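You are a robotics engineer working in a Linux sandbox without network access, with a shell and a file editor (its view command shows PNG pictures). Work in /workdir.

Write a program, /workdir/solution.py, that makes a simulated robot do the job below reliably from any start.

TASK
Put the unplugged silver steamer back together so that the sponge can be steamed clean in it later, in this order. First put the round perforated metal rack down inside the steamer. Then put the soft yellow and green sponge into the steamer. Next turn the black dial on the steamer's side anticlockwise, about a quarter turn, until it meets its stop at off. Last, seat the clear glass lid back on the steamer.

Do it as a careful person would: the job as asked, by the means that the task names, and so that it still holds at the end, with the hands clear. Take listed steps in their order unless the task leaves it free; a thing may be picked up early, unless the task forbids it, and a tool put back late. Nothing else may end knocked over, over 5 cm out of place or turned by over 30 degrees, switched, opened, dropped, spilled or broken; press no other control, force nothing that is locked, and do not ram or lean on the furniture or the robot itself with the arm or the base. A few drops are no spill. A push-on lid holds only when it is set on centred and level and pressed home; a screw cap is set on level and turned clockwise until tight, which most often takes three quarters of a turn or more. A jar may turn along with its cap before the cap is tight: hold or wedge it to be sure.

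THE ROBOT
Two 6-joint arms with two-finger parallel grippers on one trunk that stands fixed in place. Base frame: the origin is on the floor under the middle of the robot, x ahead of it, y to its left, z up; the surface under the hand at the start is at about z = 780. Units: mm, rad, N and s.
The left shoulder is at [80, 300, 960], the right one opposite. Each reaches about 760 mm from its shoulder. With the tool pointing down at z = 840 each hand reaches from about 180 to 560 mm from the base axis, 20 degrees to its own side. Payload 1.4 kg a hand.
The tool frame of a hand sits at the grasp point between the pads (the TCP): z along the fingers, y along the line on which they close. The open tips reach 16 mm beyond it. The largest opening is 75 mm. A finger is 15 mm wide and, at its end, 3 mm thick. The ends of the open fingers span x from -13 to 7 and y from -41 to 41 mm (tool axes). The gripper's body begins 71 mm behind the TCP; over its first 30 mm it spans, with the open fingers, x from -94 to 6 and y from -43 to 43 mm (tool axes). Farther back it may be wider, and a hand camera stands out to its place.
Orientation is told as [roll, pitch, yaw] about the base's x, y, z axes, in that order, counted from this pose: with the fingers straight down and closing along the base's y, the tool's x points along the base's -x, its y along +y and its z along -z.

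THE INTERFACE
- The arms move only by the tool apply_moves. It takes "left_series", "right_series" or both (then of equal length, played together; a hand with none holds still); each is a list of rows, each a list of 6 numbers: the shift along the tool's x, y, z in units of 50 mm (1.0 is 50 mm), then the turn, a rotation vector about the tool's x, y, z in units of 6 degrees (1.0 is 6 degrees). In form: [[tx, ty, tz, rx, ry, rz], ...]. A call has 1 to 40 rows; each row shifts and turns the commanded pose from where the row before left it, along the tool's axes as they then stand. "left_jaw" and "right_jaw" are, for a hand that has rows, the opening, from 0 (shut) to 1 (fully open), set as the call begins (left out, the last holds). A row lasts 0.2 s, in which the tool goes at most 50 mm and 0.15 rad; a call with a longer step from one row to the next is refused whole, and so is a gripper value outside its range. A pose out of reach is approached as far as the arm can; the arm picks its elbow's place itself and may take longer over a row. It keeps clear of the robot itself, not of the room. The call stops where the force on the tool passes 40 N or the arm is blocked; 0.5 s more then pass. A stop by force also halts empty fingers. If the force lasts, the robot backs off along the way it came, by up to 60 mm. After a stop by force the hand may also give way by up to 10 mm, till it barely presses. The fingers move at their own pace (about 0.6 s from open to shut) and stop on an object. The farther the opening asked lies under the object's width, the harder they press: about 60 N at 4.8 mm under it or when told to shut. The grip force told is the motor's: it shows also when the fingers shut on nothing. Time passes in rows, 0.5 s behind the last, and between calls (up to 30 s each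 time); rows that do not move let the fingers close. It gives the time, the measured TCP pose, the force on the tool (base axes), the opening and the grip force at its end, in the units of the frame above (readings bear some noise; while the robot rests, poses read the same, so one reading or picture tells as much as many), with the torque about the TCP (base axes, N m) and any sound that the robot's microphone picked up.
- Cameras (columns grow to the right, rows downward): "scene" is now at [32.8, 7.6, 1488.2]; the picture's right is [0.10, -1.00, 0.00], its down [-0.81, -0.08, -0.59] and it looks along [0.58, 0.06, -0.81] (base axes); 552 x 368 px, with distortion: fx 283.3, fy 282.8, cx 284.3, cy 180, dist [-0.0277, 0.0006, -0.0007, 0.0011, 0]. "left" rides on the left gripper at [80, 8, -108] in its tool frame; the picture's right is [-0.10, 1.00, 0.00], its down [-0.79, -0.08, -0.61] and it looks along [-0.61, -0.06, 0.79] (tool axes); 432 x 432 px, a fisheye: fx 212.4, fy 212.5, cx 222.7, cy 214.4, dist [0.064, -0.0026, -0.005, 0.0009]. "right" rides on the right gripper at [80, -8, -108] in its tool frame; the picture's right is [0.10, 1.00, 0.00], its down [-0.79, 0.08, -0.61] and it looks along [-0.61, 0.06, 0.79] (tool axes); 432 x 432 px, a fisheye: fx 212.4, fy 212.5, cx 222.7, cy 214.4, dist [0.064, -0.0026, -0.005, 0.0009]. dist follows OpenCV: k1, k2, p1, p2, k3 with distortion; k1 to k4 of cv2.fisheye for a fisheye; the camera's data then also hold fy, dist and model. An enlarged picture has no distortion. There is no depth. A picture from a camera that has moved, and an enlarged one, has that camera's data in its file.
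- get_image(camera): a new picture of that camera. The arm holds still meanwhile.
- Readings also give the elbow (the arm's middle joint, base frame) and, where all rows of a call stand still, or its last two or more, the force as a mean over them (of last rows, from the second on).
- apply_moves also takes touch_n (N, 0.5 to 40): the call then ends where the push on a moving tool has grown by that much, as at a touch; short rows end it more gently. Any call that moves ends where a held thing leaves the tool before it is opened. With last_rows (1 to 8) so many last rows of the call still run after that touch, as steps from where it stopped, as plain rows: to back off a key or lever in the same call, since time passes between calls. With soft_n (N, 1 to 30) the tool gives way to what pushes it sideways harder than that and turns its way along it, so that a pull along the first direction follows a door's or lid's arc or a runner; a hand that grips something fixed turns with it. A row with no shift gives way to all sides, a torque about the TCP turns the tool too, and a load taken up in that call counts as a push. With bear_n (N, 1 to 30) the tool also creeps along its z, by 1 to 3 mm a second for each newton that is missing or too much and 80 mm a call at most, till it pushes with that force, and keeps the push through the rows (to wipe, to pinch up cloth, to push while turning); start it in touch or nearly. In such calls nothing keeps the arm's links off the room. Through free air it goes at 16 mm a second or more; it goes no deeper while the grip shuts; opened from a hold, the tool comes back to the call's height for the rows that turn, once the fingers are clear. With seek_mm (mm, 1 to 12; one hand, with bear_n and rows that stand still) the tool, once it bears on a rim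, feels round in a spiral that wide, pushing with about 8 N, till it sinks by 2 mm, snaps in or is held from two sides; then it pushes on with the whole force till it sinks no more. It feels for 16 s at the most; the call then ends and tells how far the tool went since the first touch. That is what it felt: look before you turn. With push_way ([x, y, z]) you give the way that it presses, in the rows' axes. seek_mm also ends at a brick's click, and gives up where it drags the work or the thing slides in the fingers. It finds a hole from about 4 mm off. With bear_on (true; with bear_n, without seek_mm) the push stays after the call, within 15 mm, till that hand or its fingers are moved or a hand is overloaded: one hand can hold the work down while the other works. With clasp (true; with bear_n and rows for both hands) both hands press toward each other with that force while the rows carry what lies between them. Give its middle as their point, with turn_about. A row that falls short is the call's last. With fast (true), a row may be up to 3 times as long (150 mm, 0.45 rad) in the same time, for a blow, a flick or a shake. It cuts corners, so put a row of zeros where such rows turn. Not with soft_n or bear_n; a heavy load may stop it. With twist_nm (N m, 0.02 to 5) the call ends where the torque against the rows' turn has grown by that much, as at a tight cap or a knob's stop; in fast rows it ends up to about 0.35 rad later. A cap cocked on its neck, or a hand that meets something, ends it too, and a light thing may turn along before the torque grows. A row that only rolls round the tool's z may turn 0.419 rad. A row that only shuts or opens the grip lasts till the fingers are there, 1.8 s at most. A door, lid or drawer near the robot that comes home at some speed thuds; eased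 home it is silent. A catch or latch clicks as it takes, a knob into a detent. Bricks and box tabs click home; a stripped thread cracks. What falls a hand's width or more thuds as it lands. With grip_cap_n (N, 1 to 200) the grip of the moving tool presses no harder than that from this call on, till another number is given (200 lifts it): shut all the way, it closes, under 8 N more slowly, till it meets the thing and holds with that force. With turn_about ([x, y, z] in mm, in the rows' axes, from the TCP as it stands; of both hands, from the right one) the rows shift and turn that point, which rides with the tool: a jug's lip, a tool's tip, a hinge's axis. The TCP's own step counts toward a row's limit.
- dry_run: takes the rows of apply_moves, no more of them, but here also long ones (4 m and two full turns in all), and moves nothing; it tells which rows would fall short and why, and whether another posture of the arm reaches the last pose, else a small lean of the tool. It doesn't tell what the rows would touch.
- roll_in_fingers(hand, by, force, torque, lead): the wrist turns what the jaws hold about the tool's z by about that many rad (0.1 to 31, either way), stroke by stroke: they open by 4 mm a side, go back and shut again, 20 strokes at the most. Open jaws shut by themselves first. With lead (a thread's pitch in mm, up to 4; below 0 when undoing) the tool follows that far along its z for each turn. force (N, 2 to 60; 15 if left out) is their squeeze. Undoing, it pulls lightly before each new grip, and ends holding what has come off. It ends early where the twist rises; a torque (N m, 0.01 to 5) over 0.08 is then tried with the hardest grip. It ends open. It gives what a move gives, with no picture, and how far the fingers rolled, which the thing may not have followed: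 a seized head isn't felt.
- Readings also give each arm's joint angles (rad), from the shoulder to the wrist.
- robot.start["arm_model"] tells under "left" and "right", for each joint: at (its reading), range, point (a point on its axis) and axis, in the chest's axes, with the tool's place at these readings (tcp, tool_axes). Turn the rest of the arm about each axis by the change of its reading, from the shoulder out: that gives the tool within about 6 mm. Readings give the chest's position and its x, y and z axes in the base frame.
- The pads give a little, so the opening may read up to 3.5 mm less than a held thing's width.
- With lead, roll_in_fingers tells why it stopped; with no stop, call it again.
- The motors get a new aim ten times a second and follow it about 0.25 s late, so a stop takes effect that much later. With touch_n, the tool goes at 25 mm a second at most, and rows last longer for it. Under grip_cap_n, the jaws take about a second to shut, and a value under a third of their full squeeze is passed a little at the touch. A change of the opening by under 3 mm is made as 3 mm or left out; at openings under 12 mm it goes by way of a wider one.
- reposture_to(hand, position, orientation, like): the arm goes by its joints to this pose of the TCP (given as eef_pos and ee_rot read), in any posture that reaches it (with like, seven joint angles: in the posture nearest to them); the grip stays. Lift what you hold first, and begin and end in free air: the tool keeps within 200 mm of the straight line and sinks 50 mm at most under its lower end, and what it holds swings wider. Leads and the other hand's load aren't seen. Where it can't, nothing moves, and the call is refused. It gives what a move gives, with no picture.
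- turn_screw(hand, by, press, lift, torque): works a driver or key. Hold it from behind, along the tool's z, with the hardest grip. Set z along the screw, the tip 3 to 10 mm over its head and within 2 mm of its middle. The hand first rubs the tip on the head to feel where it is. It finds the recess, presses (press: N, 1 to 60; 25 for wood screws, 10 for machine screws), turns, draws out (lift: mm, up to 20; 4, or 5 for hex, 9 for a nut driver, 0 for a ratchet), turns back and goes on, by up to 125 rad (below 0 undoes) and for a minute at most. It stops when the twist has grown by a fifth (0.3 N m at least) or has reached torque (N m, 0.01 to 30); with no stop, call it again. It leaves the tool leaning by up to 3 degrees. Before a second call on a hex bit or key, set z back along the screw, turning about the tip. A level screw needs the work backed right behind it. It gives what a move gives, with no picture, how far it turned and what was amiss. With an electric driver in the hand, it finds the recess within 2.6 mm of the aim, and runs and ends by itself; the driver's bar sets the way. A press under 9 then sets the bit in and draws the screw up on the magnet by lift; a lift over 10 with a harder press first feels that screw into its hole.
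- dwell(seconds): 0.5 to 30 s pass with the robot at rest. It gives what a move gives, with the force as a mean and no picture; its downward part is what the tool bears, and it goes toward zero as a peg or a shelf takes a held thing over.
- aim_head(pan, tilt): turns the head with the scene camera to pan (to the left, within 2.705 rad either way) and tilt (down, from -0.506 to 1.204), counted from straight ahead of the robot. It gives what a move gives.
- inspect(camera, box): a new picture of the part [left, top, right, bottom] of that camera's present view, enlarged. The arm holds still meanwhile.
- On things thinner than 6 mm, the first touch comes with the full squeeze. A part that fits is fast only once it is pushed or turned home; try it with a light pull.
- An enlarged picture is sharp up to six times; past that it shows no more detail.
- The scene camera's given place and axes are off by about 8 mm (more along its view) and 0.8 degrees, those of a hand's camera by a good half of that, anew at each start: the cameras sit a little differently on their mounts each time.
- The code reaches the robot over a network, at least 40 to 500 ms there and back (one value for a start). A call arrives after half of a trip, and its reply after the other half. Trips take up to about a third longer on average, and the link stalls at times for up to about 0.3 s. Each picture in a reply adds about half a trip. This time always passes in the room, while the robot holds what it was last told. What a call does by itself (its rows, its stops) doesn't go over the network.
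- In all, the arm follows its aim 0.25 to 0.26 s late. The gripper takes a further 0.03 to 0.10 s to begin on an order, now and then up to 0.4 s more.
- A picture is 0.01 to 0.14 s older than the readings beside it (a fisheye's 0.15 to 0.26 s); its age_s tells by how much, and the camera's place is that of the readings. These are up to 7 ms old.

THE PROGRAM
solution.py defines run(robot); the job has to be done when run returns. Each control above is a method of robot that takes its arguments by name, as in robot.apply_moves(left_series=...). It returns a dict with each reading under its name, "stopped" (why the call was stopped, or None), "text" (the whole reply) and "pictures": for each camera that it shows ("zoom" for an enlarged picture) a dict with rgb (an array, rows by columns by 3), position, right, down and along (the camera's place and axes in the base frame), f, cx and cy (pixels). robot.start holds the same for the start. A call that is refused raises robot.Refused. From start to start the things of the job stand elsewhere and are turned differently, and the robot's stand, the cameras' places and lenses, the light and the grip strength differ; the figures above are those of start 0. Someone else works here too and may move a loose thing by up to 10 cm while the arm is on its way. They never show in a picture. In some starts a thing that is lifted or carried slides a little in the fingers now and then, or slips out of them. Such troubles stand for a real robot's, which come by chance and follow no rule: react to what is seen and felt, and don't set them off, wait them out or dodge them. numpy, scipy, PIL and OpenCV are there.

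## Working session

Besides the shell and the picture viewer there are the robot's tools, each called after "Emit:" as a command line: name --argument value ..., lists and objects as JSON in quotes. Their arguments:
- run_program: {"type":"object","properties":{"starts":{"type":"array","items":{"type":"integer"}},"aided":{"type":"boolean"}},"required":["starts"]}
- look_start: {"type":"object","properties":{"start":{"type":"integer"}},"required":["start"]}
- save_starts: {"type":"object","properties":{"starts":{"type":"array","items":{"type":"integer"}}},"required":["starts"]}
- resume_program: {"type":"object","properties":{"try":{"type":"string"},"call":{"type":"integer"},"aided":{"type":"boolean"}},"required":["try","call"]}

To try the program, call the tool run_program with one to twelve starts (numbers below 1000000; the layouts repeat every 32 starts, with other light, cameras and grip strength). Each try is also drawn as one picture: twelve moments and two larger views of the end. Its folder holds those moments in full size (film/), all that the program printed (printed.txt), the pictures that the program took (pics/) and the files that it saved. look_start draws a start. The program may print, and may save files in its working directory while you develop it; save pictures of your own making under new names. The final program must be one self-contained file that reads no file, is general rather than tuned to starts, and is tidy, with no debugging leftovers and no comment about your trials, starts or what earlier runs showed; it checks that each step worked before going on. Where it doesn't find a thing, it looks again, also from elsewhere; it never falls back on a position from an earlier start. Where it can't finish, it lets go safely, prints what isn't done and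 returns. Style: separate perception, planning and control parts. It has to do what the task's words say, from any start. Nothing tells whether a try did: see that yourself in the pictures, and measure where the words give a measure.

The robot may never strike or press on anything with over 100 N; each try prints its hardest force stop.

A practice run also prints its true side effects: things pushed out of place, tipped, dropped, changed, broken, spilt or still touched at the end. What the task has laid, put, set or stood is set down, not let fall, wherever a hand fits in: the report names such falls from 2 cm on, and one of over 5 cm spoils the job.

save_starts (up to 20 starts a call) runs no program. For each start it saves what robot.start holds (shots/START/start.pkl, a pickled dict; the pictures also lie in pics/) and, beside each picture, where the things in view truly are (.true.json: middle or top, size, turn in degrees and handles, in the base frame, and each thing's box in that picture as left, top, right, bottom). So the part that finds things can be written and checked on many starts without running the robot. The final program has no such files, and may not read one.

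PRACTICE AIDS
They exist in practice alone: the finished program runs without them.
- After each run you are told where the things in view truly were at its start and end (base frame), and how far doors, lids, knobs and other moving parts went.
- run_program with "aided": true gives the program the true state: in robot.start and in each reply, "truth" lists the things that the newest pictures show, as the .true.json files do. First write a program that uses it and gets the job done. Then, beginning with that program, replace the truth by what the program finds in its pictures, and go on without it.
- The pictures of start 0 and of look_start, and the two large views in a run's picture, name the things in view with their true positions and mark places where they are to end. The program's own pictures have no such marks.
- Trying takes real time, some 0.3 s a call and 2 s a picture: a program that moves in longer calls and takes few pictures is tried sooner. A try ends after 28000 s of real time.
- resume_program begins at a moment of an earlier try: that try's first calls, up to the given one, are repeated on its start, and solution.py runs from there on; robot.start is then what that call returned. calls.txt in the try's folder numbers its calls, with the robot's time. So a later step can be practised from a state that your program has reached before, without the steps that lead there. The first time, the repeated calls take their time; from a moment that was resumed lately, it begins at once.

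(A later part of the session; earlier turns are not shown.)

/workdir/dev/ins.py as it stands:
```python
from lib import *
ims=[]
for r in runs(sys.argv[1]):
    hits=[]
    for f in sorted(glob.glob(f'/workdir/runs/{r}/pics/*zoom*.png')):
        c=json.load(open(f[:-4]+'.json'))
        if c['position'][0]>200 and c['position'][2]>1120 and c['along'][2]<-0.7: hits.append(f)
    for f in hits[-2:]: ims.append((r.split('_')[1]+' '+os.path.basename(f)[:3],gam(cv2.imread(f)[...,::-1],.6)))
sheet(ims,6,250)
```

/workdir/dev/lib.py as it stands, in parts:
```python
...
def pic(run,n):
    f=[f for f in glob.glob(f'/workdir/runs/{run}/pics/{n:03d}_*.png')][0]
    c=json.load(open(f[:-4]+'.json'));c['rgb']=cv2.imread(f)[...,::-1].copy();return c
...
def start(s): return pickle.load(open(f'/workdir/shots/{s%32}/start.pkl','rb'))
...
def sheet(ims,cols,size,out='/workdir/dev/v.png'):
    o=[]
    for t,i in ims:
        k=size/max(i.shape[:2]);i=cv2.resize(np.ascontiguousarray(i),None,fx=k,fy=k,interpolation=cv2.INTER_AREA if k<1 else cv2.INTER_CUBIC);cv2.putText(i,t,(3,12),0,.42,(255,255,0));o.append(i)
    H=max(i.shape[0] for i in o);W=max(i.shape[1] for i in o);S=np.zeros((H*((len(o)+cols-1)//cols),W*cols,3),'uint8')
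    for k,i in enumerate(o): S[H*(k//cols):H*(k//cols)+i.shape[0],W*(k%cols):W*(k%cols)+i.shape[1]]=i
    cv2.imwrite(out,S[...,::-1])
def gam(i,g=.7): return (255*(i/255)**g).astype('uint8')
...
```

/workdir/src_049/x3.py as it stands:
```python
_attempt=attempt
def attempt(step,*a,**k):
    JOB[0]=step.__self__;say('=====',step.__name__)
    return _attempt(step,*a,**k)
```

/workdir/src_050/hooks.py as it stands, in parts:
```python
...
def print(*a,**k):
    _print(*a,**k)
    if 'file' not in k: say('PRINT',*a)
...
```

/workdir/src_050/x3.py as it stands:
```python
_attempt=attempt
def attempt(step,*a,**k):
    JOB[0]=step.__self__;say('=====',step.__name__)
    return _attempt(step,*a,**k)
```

View /workdir/dev/v.png

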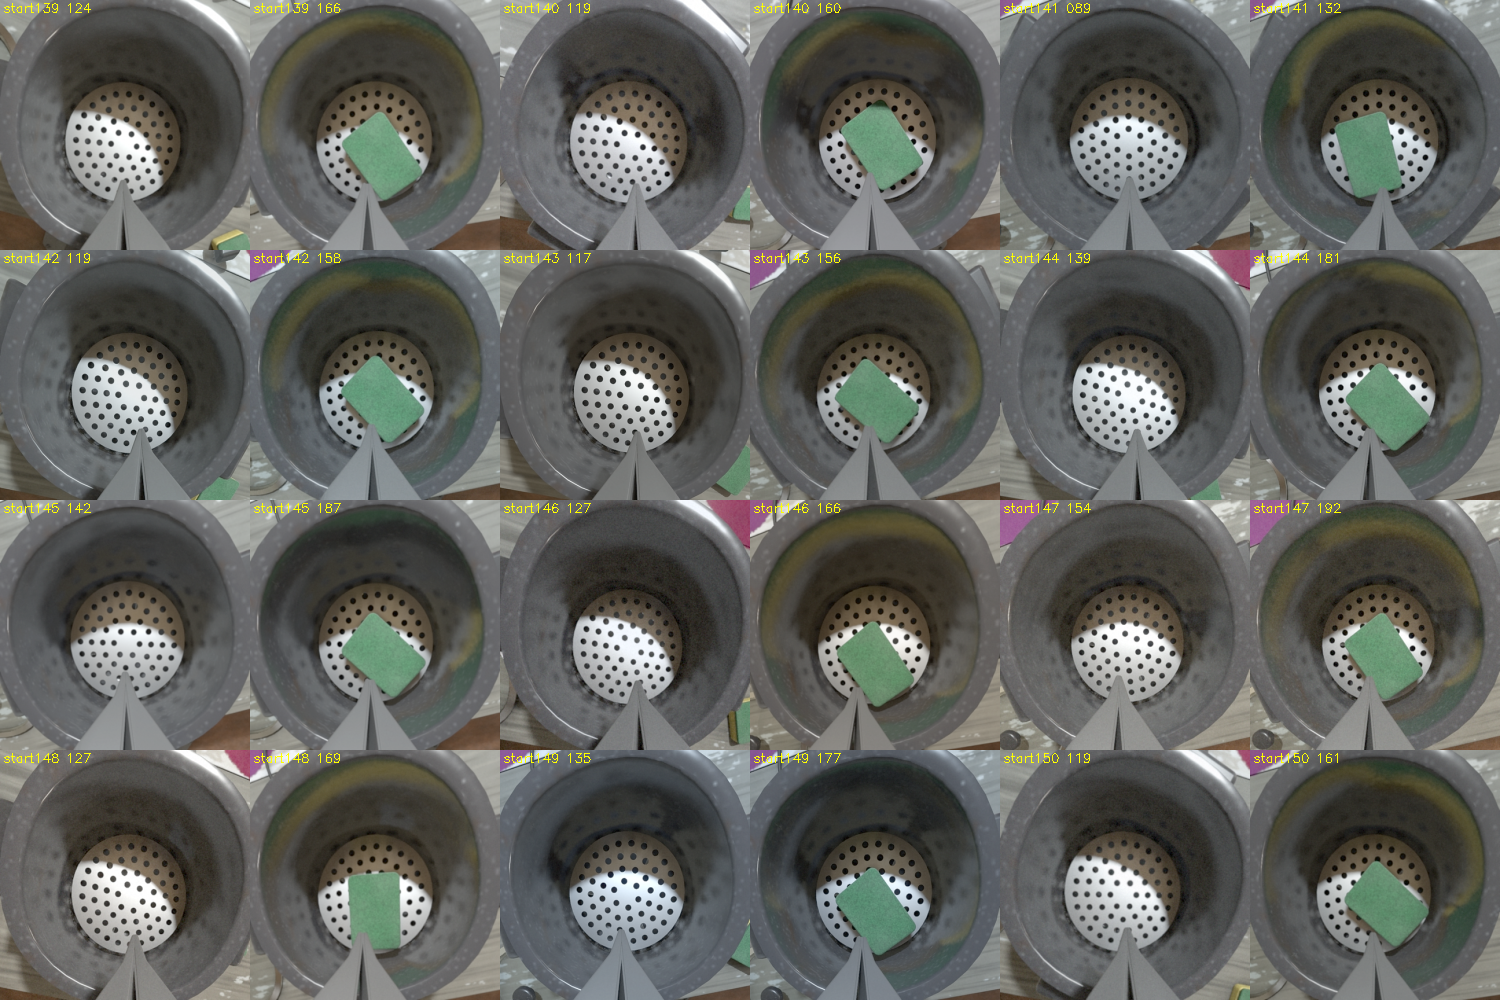

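Emit:
run_program --starts '[151,152,153,154,155,156,157,158,159,160,161,162]'

```text
start 151: the program ran to its end; ended at 626 s after 272 calls; force stops 1, the hardest at 40 N; side effects: none; picture: runs/052_start151/film.png
truly, at the start (base frame, mm): steaming rack middle [616.0, -226.0, 810.0], turned 169.0 degrees; food steamer middle [626.0, 26.0, 900.0], turned -91.0 degrees; sponge middle [374.0, -233.0, 796.0]; food steamer heat dial middle [511.0, 28.0, 832.0], turned to 120.0 degrees (shut 210.0, open 0.0); food steamer lid middle [416.0, 350.0, 811.0], turned -1.0 degrees; net mat middle [747.0, -492.0, 782.0], its own corners [[898.0, -630.0, 783.0], [901.0, -357.0, 781.0], [612.0, -339.0, 781.0], [593.0, -627.0, 782.0]], 100% lying open
truly, at the end (base frame, mm): food steamer middle [619.0, 15.0, 900.0], turned -89.0 degrees; food steamer heat dial middle [504.0, 14.0, 832.0], turned to 210.0 degrees (shut 210.0, open 0.0); food steamer lid middle [617.0, 16.0, 1045.0], turned -66.0 degrees
truly, parts that move: food steamer heat dial turns from 210 (shut) to 0 (open) degrees: 120 at the start, 118.6 to 210 on the way, 210 at the end
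put_sponge: a move fell short: stopped in row 2 (right hand): the force on the tool passed its limit at 40 N (the readings are from after the stop); the commanded pose is now the measured one

start 152: the program ran to its end; ended at 544 s after 241 calls; force stops 0; side effects: none; picture: runs/052_start152/film.png
truly, at the start (base frame, mm): steaming rack middle [615.0, -326.0, 810.0], turned -14.0 degrees; food steamer middle [567.0, -51.0, 900.0], turned -87.0 degrees; sponge middle [410.0, -355.0, 796.0]; food steamer heat dial middle [452.0, -58.0, 832.0], turned to 120.0 degrees (shut 210.0, open 0.0); food steamer lid middle [546.0, 261.0, 811.0], turned -90.0 degrees
truly, at the end (base frame, mm): food steamer middle [573.0, -59.0, 900.0], turned -87.0 degrees; food steamer heat dial middle [458.0, -65.0, 832.0], turned to 210.0 degrees (shut 210.0, open 0.0); food steamer lid middle [573.0, -59.0, 1045.0], turned -146.0 degrees
truly, parts that move: food steamer heat dial turns from 210 (shut) to 0 (open) degrees: 120 at the start, 119.2 to 210 on the way, 210 at the end

start 153: the program ran to its end; ended at 406 s after 176 calls; force stops 0; side effects: none; picture: runs/052_start153/film.png
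truly, at the start (base frame, mm): steaming rack middle [527.0, -284.0, 810.0], turned 59.0 degrees; food steamer middle [503.0, 0.0, 900.0], turned -90.0 degrees; sponge middle [304.0, -359.0, 796.0]; food steamer heat dial middle [388.0, 0.0, 832.0], turned to 120.0 degrees (shut 210.0, open 0.0); food steamer lid middle [260.0, 238.0, 811.0], turned 84.0 degrees; net mat middle [647.0, -542.0, 782.0], its own corners [[798.0, -680.0, 783.0], [801.0, -407.0, 781.0], [512.0, -389.0, 781.0], [493.0, -677.0, 782.0]], 100% lying open; raw flower cracker middle [778.0, 220.0, 786.0]; raw flower cracker middle [759.0, 128.0, 786.0]; food steamer cord middle [715.0, 27.0, 793.0]; net mat middle [713.0, -600.0, 784.0], its own corners [[866.0, -735.0, 783.0], [848.0, -448.0, 782.0], [574.0, -452.0, 782.0], [566.0, -738.0, 785.0]], 100% lying open; net mat middle [723.0, -630.0, 782.0], its own corners [[865.0, -776.0, 782.0], [856.0, -474.0, 782.0], [594.0, -471.0, 781.0], [590.0, -785.0, 782.0]], 100% lying open
truly, at the end (base frame, mm): food steamer middle [503.0, 0.0, 900.0], turned -90.0 degrees; food steamer heat dial middle [388.0, 0.0, 832.0], turned to 209.8 degrees (shut 210.0, open 0.0); food steamer lid middle [502.0, 1.0, 1045.0], turned 132.0 degrees
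truly, parts that move: food steamer heat dial turns from 210 (shut) to 0 (open) degrees: 120 at the start, 118.3 to 210 on the way, 209.8 at the end

start 154: the program ran to its end; ended at 412 s after 173 calls; force stops 0; side effects: none; picture: runs/052_start154/film.png
truly, at the start (base frame, mm): steaming rack middle [640.0, -270.0, 810.0], turned 90.0 degrees; food steamer middle [486.0, -21.0, 900.0], turned -29.0 degrees; sponge middle [492.0, -278.0, 796.0]; food steamer heat dial middle [431.0, -122.0, 832.0], turned to 120.0 degrees (shut 210.0, open 0.0); food steamer lid middle [372.0, 294.0, 811.0], turned 148.0 degrees; food steamer cord middle [717.0, 47.0, 791.0]; net mat middle [747.0, -542.0, 782.0], its own corners [[898.0, -680.0, 783.0], [901.0, -407.0, 781.0], [612.0, -389.0, 781.0], [593.0, -677.0, 782.0]], 100% lying open; food steamer plug middle [771.0, -80.0, 801.0], turned 90.0 degrees
truly, at the end (base frame, mm): food steamer middle [486.0, -21.0, 900.0], turned -30.0 degrees; food steamer heat dial middle [429.0, -122.0, 832.0], turned to 209.8 degrees (shut 210.0, open 0.0); food steamer lid middle [485.0, -19.0, 1045.0], turned 80.0 degrees
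truly, parts that move: food steamer heat dial turns from 210 (shut) to 0 (open) degrees: 120 at the start, 118.9 to 210 on the way, 209.8 at the end

start 155: the program ran to its end; ended at 591 s after 244 calls; force stops 0; side effects: none; picture: runs/052_start155/film.png
truly, at the start (base frame, mm): steaming rack middle [572.0, -214.0, 810.0], turned 21.0 degrees; food steamer middle [553.0, 50.0, 900.0], turned -90.0 degrees; sponge middle [354.0, -217.0, 796.0]; food steamer heat dial middle [438.0, 50.0, 832.0], turned to 120.0 degrees (shut 210.0, open 0.0); food steamer lid middle [479.0, 351.0, 811.0], turned -7.0 degrees; net mat middle [697.0, -492.0, 782.0], its own corners [[848.0, -630.0, 783.0], [851.0, -357.0, 781.0], [562.0, -339.0, 781.0], [543.0, -627.0, 782.0]], 100% lying open; food steamer plug middle [721.0, -30.0, 801.0], turned 89.0 degrees; raw flower cracker middle [828.0, 270.0, 786.0]; food steamer cord middle [765.0, 77.0, 793.0]; raw flower cracker middle [809.0, 178.0, 786.0]
truly, at the end (base frame, mm): food steamer middle [561.0, 55.0, 900.0], turned -90.0 degrees; food steamer heat dial middle [446.0, 56.0, 832.0], turned to 209.9 degrees (shut 210.0, open 0.0); food steamer lid middle [560.0, 54.0, 1045.0], turned -57.0 degrees
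truly, parts that move: food steamer heat dial turns from 210 (shut) to 0 (open) degrees: 120 at the start, 119.3 to 210 on the way, 209.9 at the end

start 156: the program ran to its end; ended at 381 s after 171 calls; force stops 0; side effects: none; picture: runs/052_start156/film.png
truly, at the start (base frame, mm): steaming rack middle [574.0, -294.0, 810.0], turned 91.0 degrees; food steamer middle [500.0, -27.0, 900.0], turned -83.0 degrees; sponge middle [280.0, -190.0, 796.0]; food steamer heat dial middle [385.0, -41.0, 832.0], turned to 120.0 degrees (shut 210.0, open 0.0); food steamer lid middle [546.0, 304.0, 811.0], turned 8.0 degrees; net mat middle [697.0, -542.0, 782.0], its own corners [[848.0, -680.0, 783.0], [851.0, -407.0, 781.0], [562.0, -389.0, 781.0], [543.0, -677.0, 782.0]], 100% lying open; food steamer plug middle [720.0, -80.0, 801.0], turned 90.0 degrees; raw flower cracker middle [828.0, 220.0, 786.0]
truly, at the end (base frame, mm): food steamer middle [498.0, -27.0, 900.0], turned -85.0 degrees; food steamer heat dial middle [383.0, -37.0, 832.0], turned to 210.0 degrees (shut 210.0, open 0.0); food steamer lid middle [497.0, -26.0, 1045.0], turned -43.0 degrees
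truly, parts that move: food steamer heat dial turns from 210 (shut) to 0 (open) degrees: 120 at the start, 119.4 to 210 on the way, 210 at the end

start 157: the program ran to its end; ended at 724 s after 305 calls; force stops 0; side effects: none; picture: runs/052_start157/film.png
truly, at the start (base frame, mm): steaming rack middle [689.0, -141.0, 810.0], turned 169.0 degrees; food steamer middle [653.0, 100.0, 900.0], turned -90.0 degrees; sponge middle [484.0, -241.0, 796.0]; food steamer heat dial middle [538.0, 100.0, 832.0], turned to 120.0 degrees (shut 210.0, open 0.0); food steamer lid middle [424.0, 396.0, 811.0], turned -60.0 degrees; net mat middle [797.0, -442.0, 782.0], its own corners [[948.0, -580.0, 783.0], [951.0, -307.0, 781.0], [662.0, -289.0, 781.0], [643.0, -577.0, 782.0]], 100% lying open
truly, at the end (base frame, mm): food steamer middle [651.0, 94.0, 900.0], turned -87.0 degrees; food steamer heat dial middle [536.0, 88.0, 832.0], turned to 209.5 degrees (shut 210.0, open 0.0); food steamer lid middle [652.0, 92.0, 1045.0], turned -119.0 degrees
truly, parts that move: food steamer heat dial turns from 210 (shut) to 0 (open) degrees: 120 at the start, 120 to 210 on the way, 209.5 at the end
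return_steamer: a move fell short: stopped in row 5 (right hand): the held thing left the tool; the commanded pose is now the measured one
return_steamer: a move fell short: stopped in row 8 (right hand): the arm was blocked; the commanded pose is now the measured one

start 158: the program ran to its end; ended at 605 s after 251 calls; force stops 0; side effects: none; picture: runs/052_start158/film.png
truly, at the start (base frame, mm): steaming rack middle [694.0, -281.0, 810.0], turned 11.0 degrees; food steamer middle [653.0, 0.0, 900.0], turned -90.0 degrees; sponge middle [481.0, -225.0, 796.0]; food steamer heat dial middle [538.0, 0.0, 832.0], turned to 120.0 degrees (shut 210.0, open 0.0); food steamer lid middle [427.0, 286.0, 811.0], turned -173.0 degrees
truly, at the end (base frame, mm): food steamer middle [646.0, 0.0, 900.0], turned -90.0 degrees; food steamer heat dial middle [530.0, -1.0, 832.0], turned to 209.8 degrees (shut 210.0, open 0.0); food steamer lid middle [647.0, -1.0, 1045.0], turned 138.0 degrees
truly, parts that move: food steamer heat dial turns from 210 (shut) to 0 (open) degrees: 120 at the start, 118.3 to 210 on the way, 209.8 at the end

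start 159: the program ran to its end; ended at 545 s after 234 calls; force stops 0; side effects: none; picture: runs/052_start159/film.png
truly, at the start (base frame, mm): steaming rack middle [615.0, -231.0, 810.0], turned 55.0 degrees; food steamer middle [565.0, 51.0, 900.0], turned -89.0 degrees; sponge middle [376.0, -314.0, 796.0]; food steamer heat dial middle [450.0, 50.0, 832.0], turned to 120.0 degrees (shut 210.0, open 0.0); food steamer lid middle [406.0, 343.0, 811.0], turned 12.0 degrees; net mat middle [747.0, -492.0, 782.0], its own corners [[898.0, -630.0, 783.0], [901.0, -357.0, 781.0], [612.0, -339.0, 781.0], [593.0, -627.0, 782.0]], 100% lying open
truly, at the end (base frame, mm): food steamer middle [571.0, 57.0, 900.0], turned -88.0 degrees; food steamer heat dial middle [456.0, 54.0, 832.0], turned to 209.8 degrees (shut 210.0, open 0.0); food steamer lid middle [570.0, 58.0, 1045.0], turned -58.0 degrees
truly, parts that move: food steamer heat dial turns from 210 (shut) to 0 (open) degrees: 120 at the start, 119.3 to 210 on the way, 209.8 at the end

start 160: the program ran to its end; ended at 503 s after 224 calls; force stops 0; side effects: none; picture: runs/052_start160/film.png
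truly, at the start (base frame, mm): steaming rack middle [671.0, -267.0, 810.0], turned -23.0 degrees; food steamer middle [607.0, 17.0, 900.0], turned -8.0 degrees; sponge middle [418.0, -193.0, 796.0]; food steamer heat dial middle [591.0, -97.0, 832.0], turned to 120.0 degrees (shut 210.0, open 0.0); food steamer lid middle [428.0, 296.0, 811.0], turned 19.0 degrees
truly, at the end (base frame, mm): food steamer middle [617.0, 15.0, 900.0], turned -6.0 degrees; food steamer heat dial middle [606.0, -100.0, 832.0], turned to 209.9 degrees (shut 210.0, open 0.0); food steamer lid middle [617.0, 16.0, 1045.0], turned -26.0 degrees
truly, parts that move: food steamer heat dial turns from 210 (shut) to 0 (open) degrees: 120 at the start, 119.7 to 210 on the way, 209.9 at the end

start 161: the program ran to its end; ended at 428 s after 182 calls; force stops 0; side effects: none; picture: runs/052_start161/film.png
truly, at the start (base frame, mm): steaming rack middle [475.0, -319.0, 810.0], turned 173.0 degrees; food steamer middle [415.0, -40.0, 900.0], turned -8.0 degrees; sponge middle [307.0, -412.0, 796.0]; food steamer heat dial middle [399.0, -154.0, 832.0], turned to 120.0 degrees (shut 210.0, open 0.0); food steamer lid middle [475.0, 238.0, 811.0], turned 2.0 degrees; food steamer plug middle [723.0, -130.0, 801.0], turned 91.0 degrees; food steamer cord middle [617.0, -12.0, 788.0]; net mat middle [697.0, -592.0, 782.0], its own corners [[848.0, -730.0, 783.0], [851.0, -457.0, 781.0], [562.0, -439.0, 781.0], [543.0, -727.0, 782.0]], 100% lying open
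truly, at the end (base frame, mm): food steamer middle [415.0, -40.0, 900.0], turned -8.0 degrees; food steamer heat dial middle [399.0, -154.0, 832.0], turned to 209.8 degrees (shut 210.0, open 0.0); food steamer lid middle [413.0, -39.0, 1045.0], turned 23.0 degrees
truly, parts that move: food steamer heat dial turns from 210 (shut) to 0 (open) degrees: 120 at the start, 119.4 to 210 on the way, 209.8 at the end

start 162: the program ran to its end; ended at 571 s after 240 calls; force stops 0; side effects: none; picture: runs/052_start162/film.png
truly, at the start (base frame, mm): steaming rack middle [653.0, -278.0, 810.0], turned -110.0 degrees; food steamer middle [648.0, -15.0, 900.0], turned -86.0 degrees; sponge middle [390.0, -214.0, 796.0]; food steamer heat dial middle [533.0, -23.0, 832.0], turned to 120.0 degrees (shut 210.0, open 0.0); food steamer lid middle [419.0, 298.0, 811.0], turned 168.0 degrees
truly, at the end (base frame, mm): food steamer middle [634.0, -14.0, 900.0], turned -85.0 degrees; food steamer heat dial middle [520.0, -25.0, 832.0], turned to 210.0 degrees (shut 210.0, open 0.0); food steamer lid middle [632.0, -13.0, 1045.0], turned 101.0 degrees
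truly, parts that move: food steamer heat dial turns from 210 (shut) to 0 (open) degrees: 120 at the start, 118.9 to 210 on the way, 210 at the end
return_steamer: a move fell short: stopped in row 7 (right hand): the arm was blocked; the commanded pose is now the measured one
```

```bash
cd /workdir/dev; python ins.py 052; cat ../runs/052_start151/printed.txt; grep -n "force\|stop" ../runs/052_start151/calls.txt | head; ls ../runs/052_start151/pics | tr '\n' ' ' | cut -c1-2500
```

```text
put_sponge: a move fell short: stopped in row 2 (right hand): the force on the tool passed its limit at 40 N (the readings are from after the stop); the commanded pose is now the measured one
000_left.json 000_left.png 000_right.json 000_right.png 000_scene.json 000_scene.png 010_scene.json 010_scene.png 011_zoom.json 011_zoom.png 012_scene.json 012_scene.png 013_scene.json 013_scene.png 014_zoom.json 014_zoom.png 015_scene.json 015_scene.png 016_zoom.json 016_zoom.png 017_scene.json 017_scene.png 018_zoom.json 018_zoom.png 021_left.json 021_left.png 024_right.json 024_right.png 025_scene.json 025_scene.png 062_scene.json 062_scene.png 063_zoom.json 063_zoom.png 064_scene.json 064_scene.png 065_zoom.json 065_zoom.png 068_scene.json 068_scene.png 069_right.json 069_right.png 071_right.json 071_right.png 072_zoom.json 072_zoom.png 076_scene.json 076_scene.png 077_right.json 077_right.png 079_right.json 079_right.png 080_zoom.json 080_zoom.png 081_scene.json 081_scene.png 090_scene.json 090_scene.png 092_zoom.json 092_zoom.png 094_zoom.json 094_zoom.png 110_left.json 110_left.png 111_left.json 111_left.png 112_zoom.json 112_zoom.png 116_right.json 116_right.png 117_right.json 117_right.png 118_zoom.json 118_zoom.png 121_right.json 121_right.png 128_right.json 128_right.png 129_right.json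 129_right.png 130_zoom.json 130_zoom.png 134_scene.json 134_scene.png 135_zoom.json 135_zoom.png 136_scene.json 136_scene.png 137_zoom.json 137_zoom.png 139_right.json 139_right.png 142_scene.json 142_scene.png 143_right.json 143_right.png 145_right.json 145_right.png 153_scene.json 153_scene.png 154_right.json 154_right.png 171_scene.json 171_scene.png 172_zoom.json 172_zoom.png 173_scene.json 173_scene.png 174_zoom.json 174_zoom.png 176_right.json 176_right.png 179_scene.json 179_scene.png 180_right.json 180_right.png 182_right.json 182_right.png 191_scene.json 191_scene.png 193_right.json 193_right.png 208_right.json 208_right.png 209_right.json 209_right.png 210_zoom.json 210_zoom.png 212_scene.json 212_scene.png 213_zoom.json 213_zoom.png 215_left.json 215_left.png 217_right.json 217_right.png 218_scene.json 218_scene.png 246_scene.json 246_scene.png 247_zoom.json 247_zoom.png 248_scene.json 248_scene.png 249_zoom.json 249_zoom.png 251_right.json 251_right.png 252_zoom.json 252_zoom.png 254_scene.json 254_scene.png 255_right.json 255_right.png 256_zoom.json 256_zoom.png 259_right.json 259_right.png 260_zoom.json 260_zoom.png 270_right.json 270_right.png 271_zoom.json 271_zoom.png 273_scene.json 273_scene.png 274_zoom.json 274_zoom.png 275_scene.json 275_scene.png 276_zoom.json 276_zoom.png 278_scene.json 278_scene.png 279_left.json 279_left.png 282_left.json 
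```

View /workdir/dev/v.png

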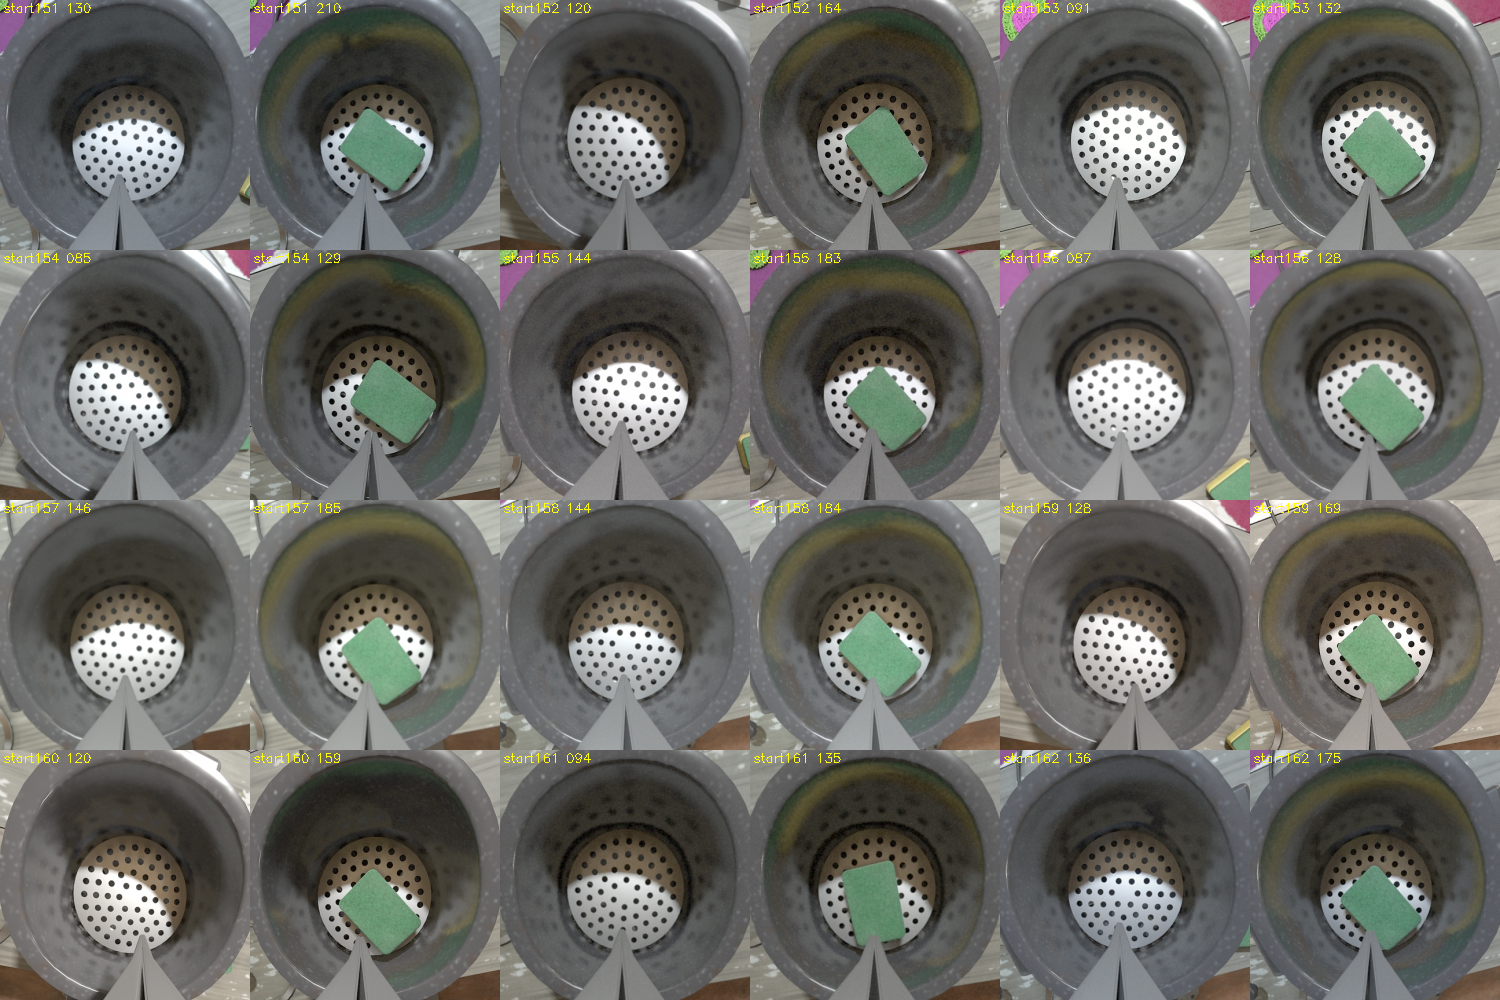

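```bash
cd /workdir/dev; sed -n '143,172p' ../runs/052_start151/calls.txt | tr '\n' ';'; ls ../runs/052_start151/film; python - <<'E'
from lib import *
r='052_start151'
sheet([(str(n),gam(pic(r,n)['rgb'],.7)) for n in (139,145,153,154,171,176,191,193)],4,400)
E
```

```text
143 324.0 s get_image;144 324.8 s inspect;145 332.9 s apply_moves;146 333.0 s get_image;147 341.5 s apply_moves;148 341.6 s get_image;149 341.9 s get_image;150 344.5 s apply_moves;151 344.6 s get_image;152 346.0 s apply_moves;153 347.2 s apply_moves;154 349.4 s apply_moves;155 354.0 s apply_moves;156 356.4 s apply_moves;157 358.7 s apply_moves;158 366.8 s apply_moves;159 366.9 s get_image;160 368.5 s apply_moves;161 368.6 s get_image;162 377.6 s apply_moves;163 378.4 s apply_moves;164 381.1 s apply_moves;165 384.1 s apply_moves;166 386.5 s apply_moves;167 388.7 s apply_moves;168 390.3 s apply_moves;169 391.9 s apply_moves;170 394.3 s apply_moves;171 399.9 s apply_moves;172 404.8 s apply_moves;00_0s.png
01_30s.png
02_73s.png
03_109s.png
04_158s.png
05_244s.png
06_342s.png
07_386s.png
08_462s.png
09_522s.png
10_569s.png
11_626s.png
```

View /workdir/dev/v.png

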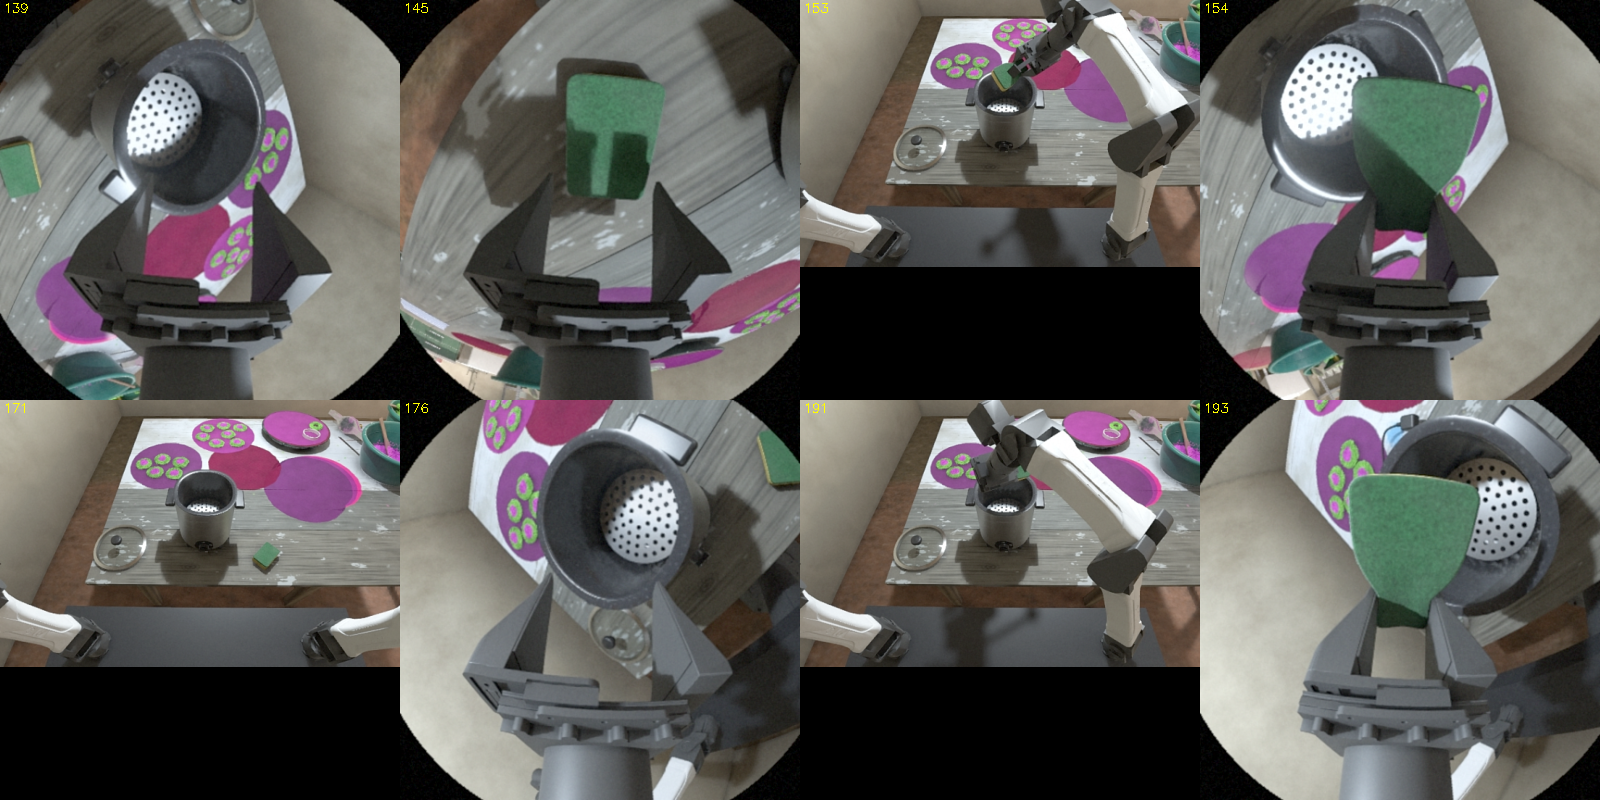

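```bash
cd /workdir; cmp solution.py dev/sol_051.py && ./mk.sh hooks.py x3.py
```

```text
(no output)
```

Emit:
run_program --starts '[151]' --aided true

```text
start 151: the program ran to its end; ended at 533 s after 241 calls; force stops 0; side effects: none; picture: runs/053_start151/film.png
truly, at the start (base frame, mm): steaming rack middle [616.0, -226.0, 810.0], turned 169.0 degrees; food steamer middle [626.0, 26.0, 900.0], turned -91.0 degrees; sponge middle [374.0, -233.0, 796.0]; food steamer heat dial middle [511.0, 28.0, 832.0], turned to 120.0 degrees (shut 210.0, open 0.0); food steamer lid middle [416.0, 350.0, 811.0], turned -1.0 degrees; net mat middle [747.0, -492.0, 782.0], its own corners [[898.0, -630.0, 783.0], [901.0, -357.0, 781.0], [612.0, -339.0, 781.0], [593.0, -627.0, 782.0]], 100% lying open
truly, at the end (base frame, mm): food steamer middle [621.0, 15.0, 900.0], turned -91.0 degrees; food steamer heat dial middle [506.0, 17.0, 832.0], turned to 210.0 degrees (shut 210.0, open 0.0); food steamer lid middle [619.0, 15.0, 1045.0], turned -66.0 degrees
truly, parts that move: food steamer heat dial turns from 210 (shut) to 0 (open) degrees: 120 at the start, 117.5 to 210 on the way, 210 at the end
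```

```bash
cd /workdir; cat > solution.py <<'E'
def run(robot):
    print(robot.start['text'][:1500])
    robot.get_image(camera='scene')
    robot.get_image(camera='right')
E
```

```text
(no output)
```

Emit:
resume_program --try "052_start151" --call 163

```text
start 151: the program ran to its end; ended at 379 s after 2 calls; force stops 1, the hardest at 40 N; side effects: steamer was pushed out of place; sponge is still touched; picture: runs/054_start151/film.png
truly, at the start (base frame, mm): steaming rack middle [616.0, -226.0, 810.0], turned 169.0 degrees; food steamer middle [626.0, 26.0, 900.0], turned -91.0 degrees; sponge middle [374.0, -233.0, 796.0]; food steamer heat dial middle [511.0, 28.0, 832.0], turned to 120.0 degrees (shut 210.0, open 0.0); food steamer lid middle [416.0, 350.0, 811.0], turned -1.0 degrees; net mat middle [747.0, -492.0, 782.0], its own corners [[898.0, -630.0, 783.0], [901.0, -357.0, 781.0], [612.0, -339.0, 781.0], [593.0, -627.0, 782.0]], 100% lying open
truly, at the end (base frame, mm): steaming rack middle [501.0, 1.0, 865.0], turned 177.0 degrees; food steamer middle [500.0, 4.0, 900.0], turned -92.0 degrees; sponge middle [485.0, -13.0, 1121.0]; food steamer heat dial middle [385.0, 9.0, 832.0], turned to 120.0 degrees (shut 210.0, open 0.0); food steamer lid middle [416.0, 350.0, 811.0], turned -1.0 degrees
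truly, parts that move: food steamer heat dial turns from 210 (shut) to 0 (open) degrees: 120 at the start, 120 to 120 on the way, 120 at the end
clock: 378.4
left_eef_pos: [232.7, 625.9, 1009.4]
left_ee_rot: [-0.003, -0.527, 1.086]
left_force: [-0.2, 0.3, 0.2]
left_moment: [0.02, -0.01, 0.01]
left_opening: 0.0
left_finger_force: 28.7
left_joint angles: [-1.086, 0.054, 0.0, 1.696, 0.866, 1.567, 0.0]
left_elbow: [76.1, 330.0, 1224.0]
right_eef_pos: [506.3, -35.0, 1123.8]
right_ee_rot: [0.647, -0.316, -0.639]
right_force: [-1.6, -1.1, -2.3]
right_moment: [-0.06, -0.04, 0.0]
right_opening: 34.0
right_finger_force: 8.9
right_joint angles: [0.445, 0.625, 0.0, 0.572, 1.237, 1.508, 1.0]
right_elbow: [217.1, -225.1, 1174.0]
right joints allow a turn about the tool's z of: [1.047, -0.175]
chest position: [0.1, 0.1, 960.0]
chest axes: [[1.0, 0.0, 0.0], [0.0, 1.0, 0.0], [0.0, 0.0, 1.0]]
head pan, tilt: [0.0, 0.979]
stops so far: 1, the hardest at 40 N
```

Emit:
resume_program --try "052_start151" --call 162

```text
start 151: the program ran to its end; ended at 378 s after 2 calls; force stops 1, the hardest at 40 N; side effects: steamer was pushed out of place; sponge is still touched; picture: runs/055_start151/film.png
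truly, at the start (base frame, mm): steaming rack middle [616.0, -226.0, 810.0], turned 169.0 degrees; food steamer middle [626.0, 26.0, 900.0], turned -91.0 degrees; sponge middle [374.0, -233.0, 796.0]; food steamer heat dial middle [511.0, 28.0, 832.0], turned to 120.0 degrees (shut 210.0, open 0.0); food steamer lid middle [416.0, 350.0, 811.0], turned -1.0 degrees; net mat middle [747.0, -492.0, 782.0], its own corners [[898.0, -630.0, 783.0], [901.0, -357.0, 781.0], [612.0, -339.0, 781.0], [593.0, -627.0, 782.0]], 100% lying open
truly, at the end (base frame, mm): steaming rack middle [501.0, 1.0, 865.0], turned 177.0 degrees; food steamer middle [500.0, 4.0, 900.0], turned -92.0 degrees; sponge middle [484.0, -13.0, 1121.0]; food steamer heat dial middle [385.0, 9.0, 832.0], turned to 120.0 degrees (shut 210.0, open 0.0); food steamer lid middle [416.0, 350.0, 811.0], turned -1.0 degrees
truly, parts that move: food steamer heat dial turns from 210 (shut) to 0 (open) degrees: 120 at the start, 120 to 120 on the way, 120 at the end
clock: 377.6
left_eef_pos: [232.7, 625.9, 1009.4]
left_ee_rot: [-0.003, -0.527, 1.086]
left_force: [-0.2, 0.3, 0.2]
left_moment: [0.02, -0.01, 0.01]
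left_opening: 0.0
left_finger_force: 28.7
left_joint angles: [-1.086, 0.054, 0.0, 1.696, 0.866, 1.567, 0.0]
left_elbow: [76.1, 330.0, 1224.0]
right_eef_pos: [505.8, -34.6, 1123.4]
right_ee_rot: [0.644, -0.323, -0.634]
right_force: [-0.6, -0.6, -1.4]
right_moment: [-0.06, -0.03, 0.0]
right_opening: 34.0
right_finger_force: 8.9
right_joint angles: [0.447, 0.623, 0.0, 0.574, 1.236, 1.513, 0.993]
right_elbow: [217.1, -225.1, 1174.0]
right joints allow a turn about the tool's z of: [1.047, -0.175]
chest position: [0.1, 0.1, 960.0]
chest axes: [[1.0, 0.0, 0.0], [0.0, 1.0, 0.0], [0.0, 0.0, 1.0]]
head pan, tilt: [0.0, 0.979]
stops so far: 1, the hardest at 40 N
```

```bash
cd /workdir; cp dev/sol_051.py solution.py; ls runs | tail -3
```

```text
053_start151
054_start151
055_start151
```

```bash
cd /workdir; cmp solution.py dev/sol_051.py && echo "solution.py = clean build that ran 139-162"; ls runs | tail -4; ls runs/055_start151 runs/055_start151/pics; cd dev; python - <<'E'
from lib import *
fs=sorted(glob.glob('/workdir/runs/055_start151/pics/*.png'))
sheet([(os.path.basename(f),gam(cv2.imread(f)[...,::-1],.7)) for f in fs[-2:]]+[('film',cv2.imread(sorted(glob.glob('/workdir/runs/055_start151/film/*.png'))[-1])[...,::-1])],3,520)
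E
```

```text
solution.py = clean build that ran 139-162
052_start162
053_start151
054_start151
055_start151
runs/055_start151:
calls.txt
film
film.png
pics
printed.txt
solution.py

runs/055_start151/pics:
199_scene.json
199_scene.png
200_right.json
200_right.png
```

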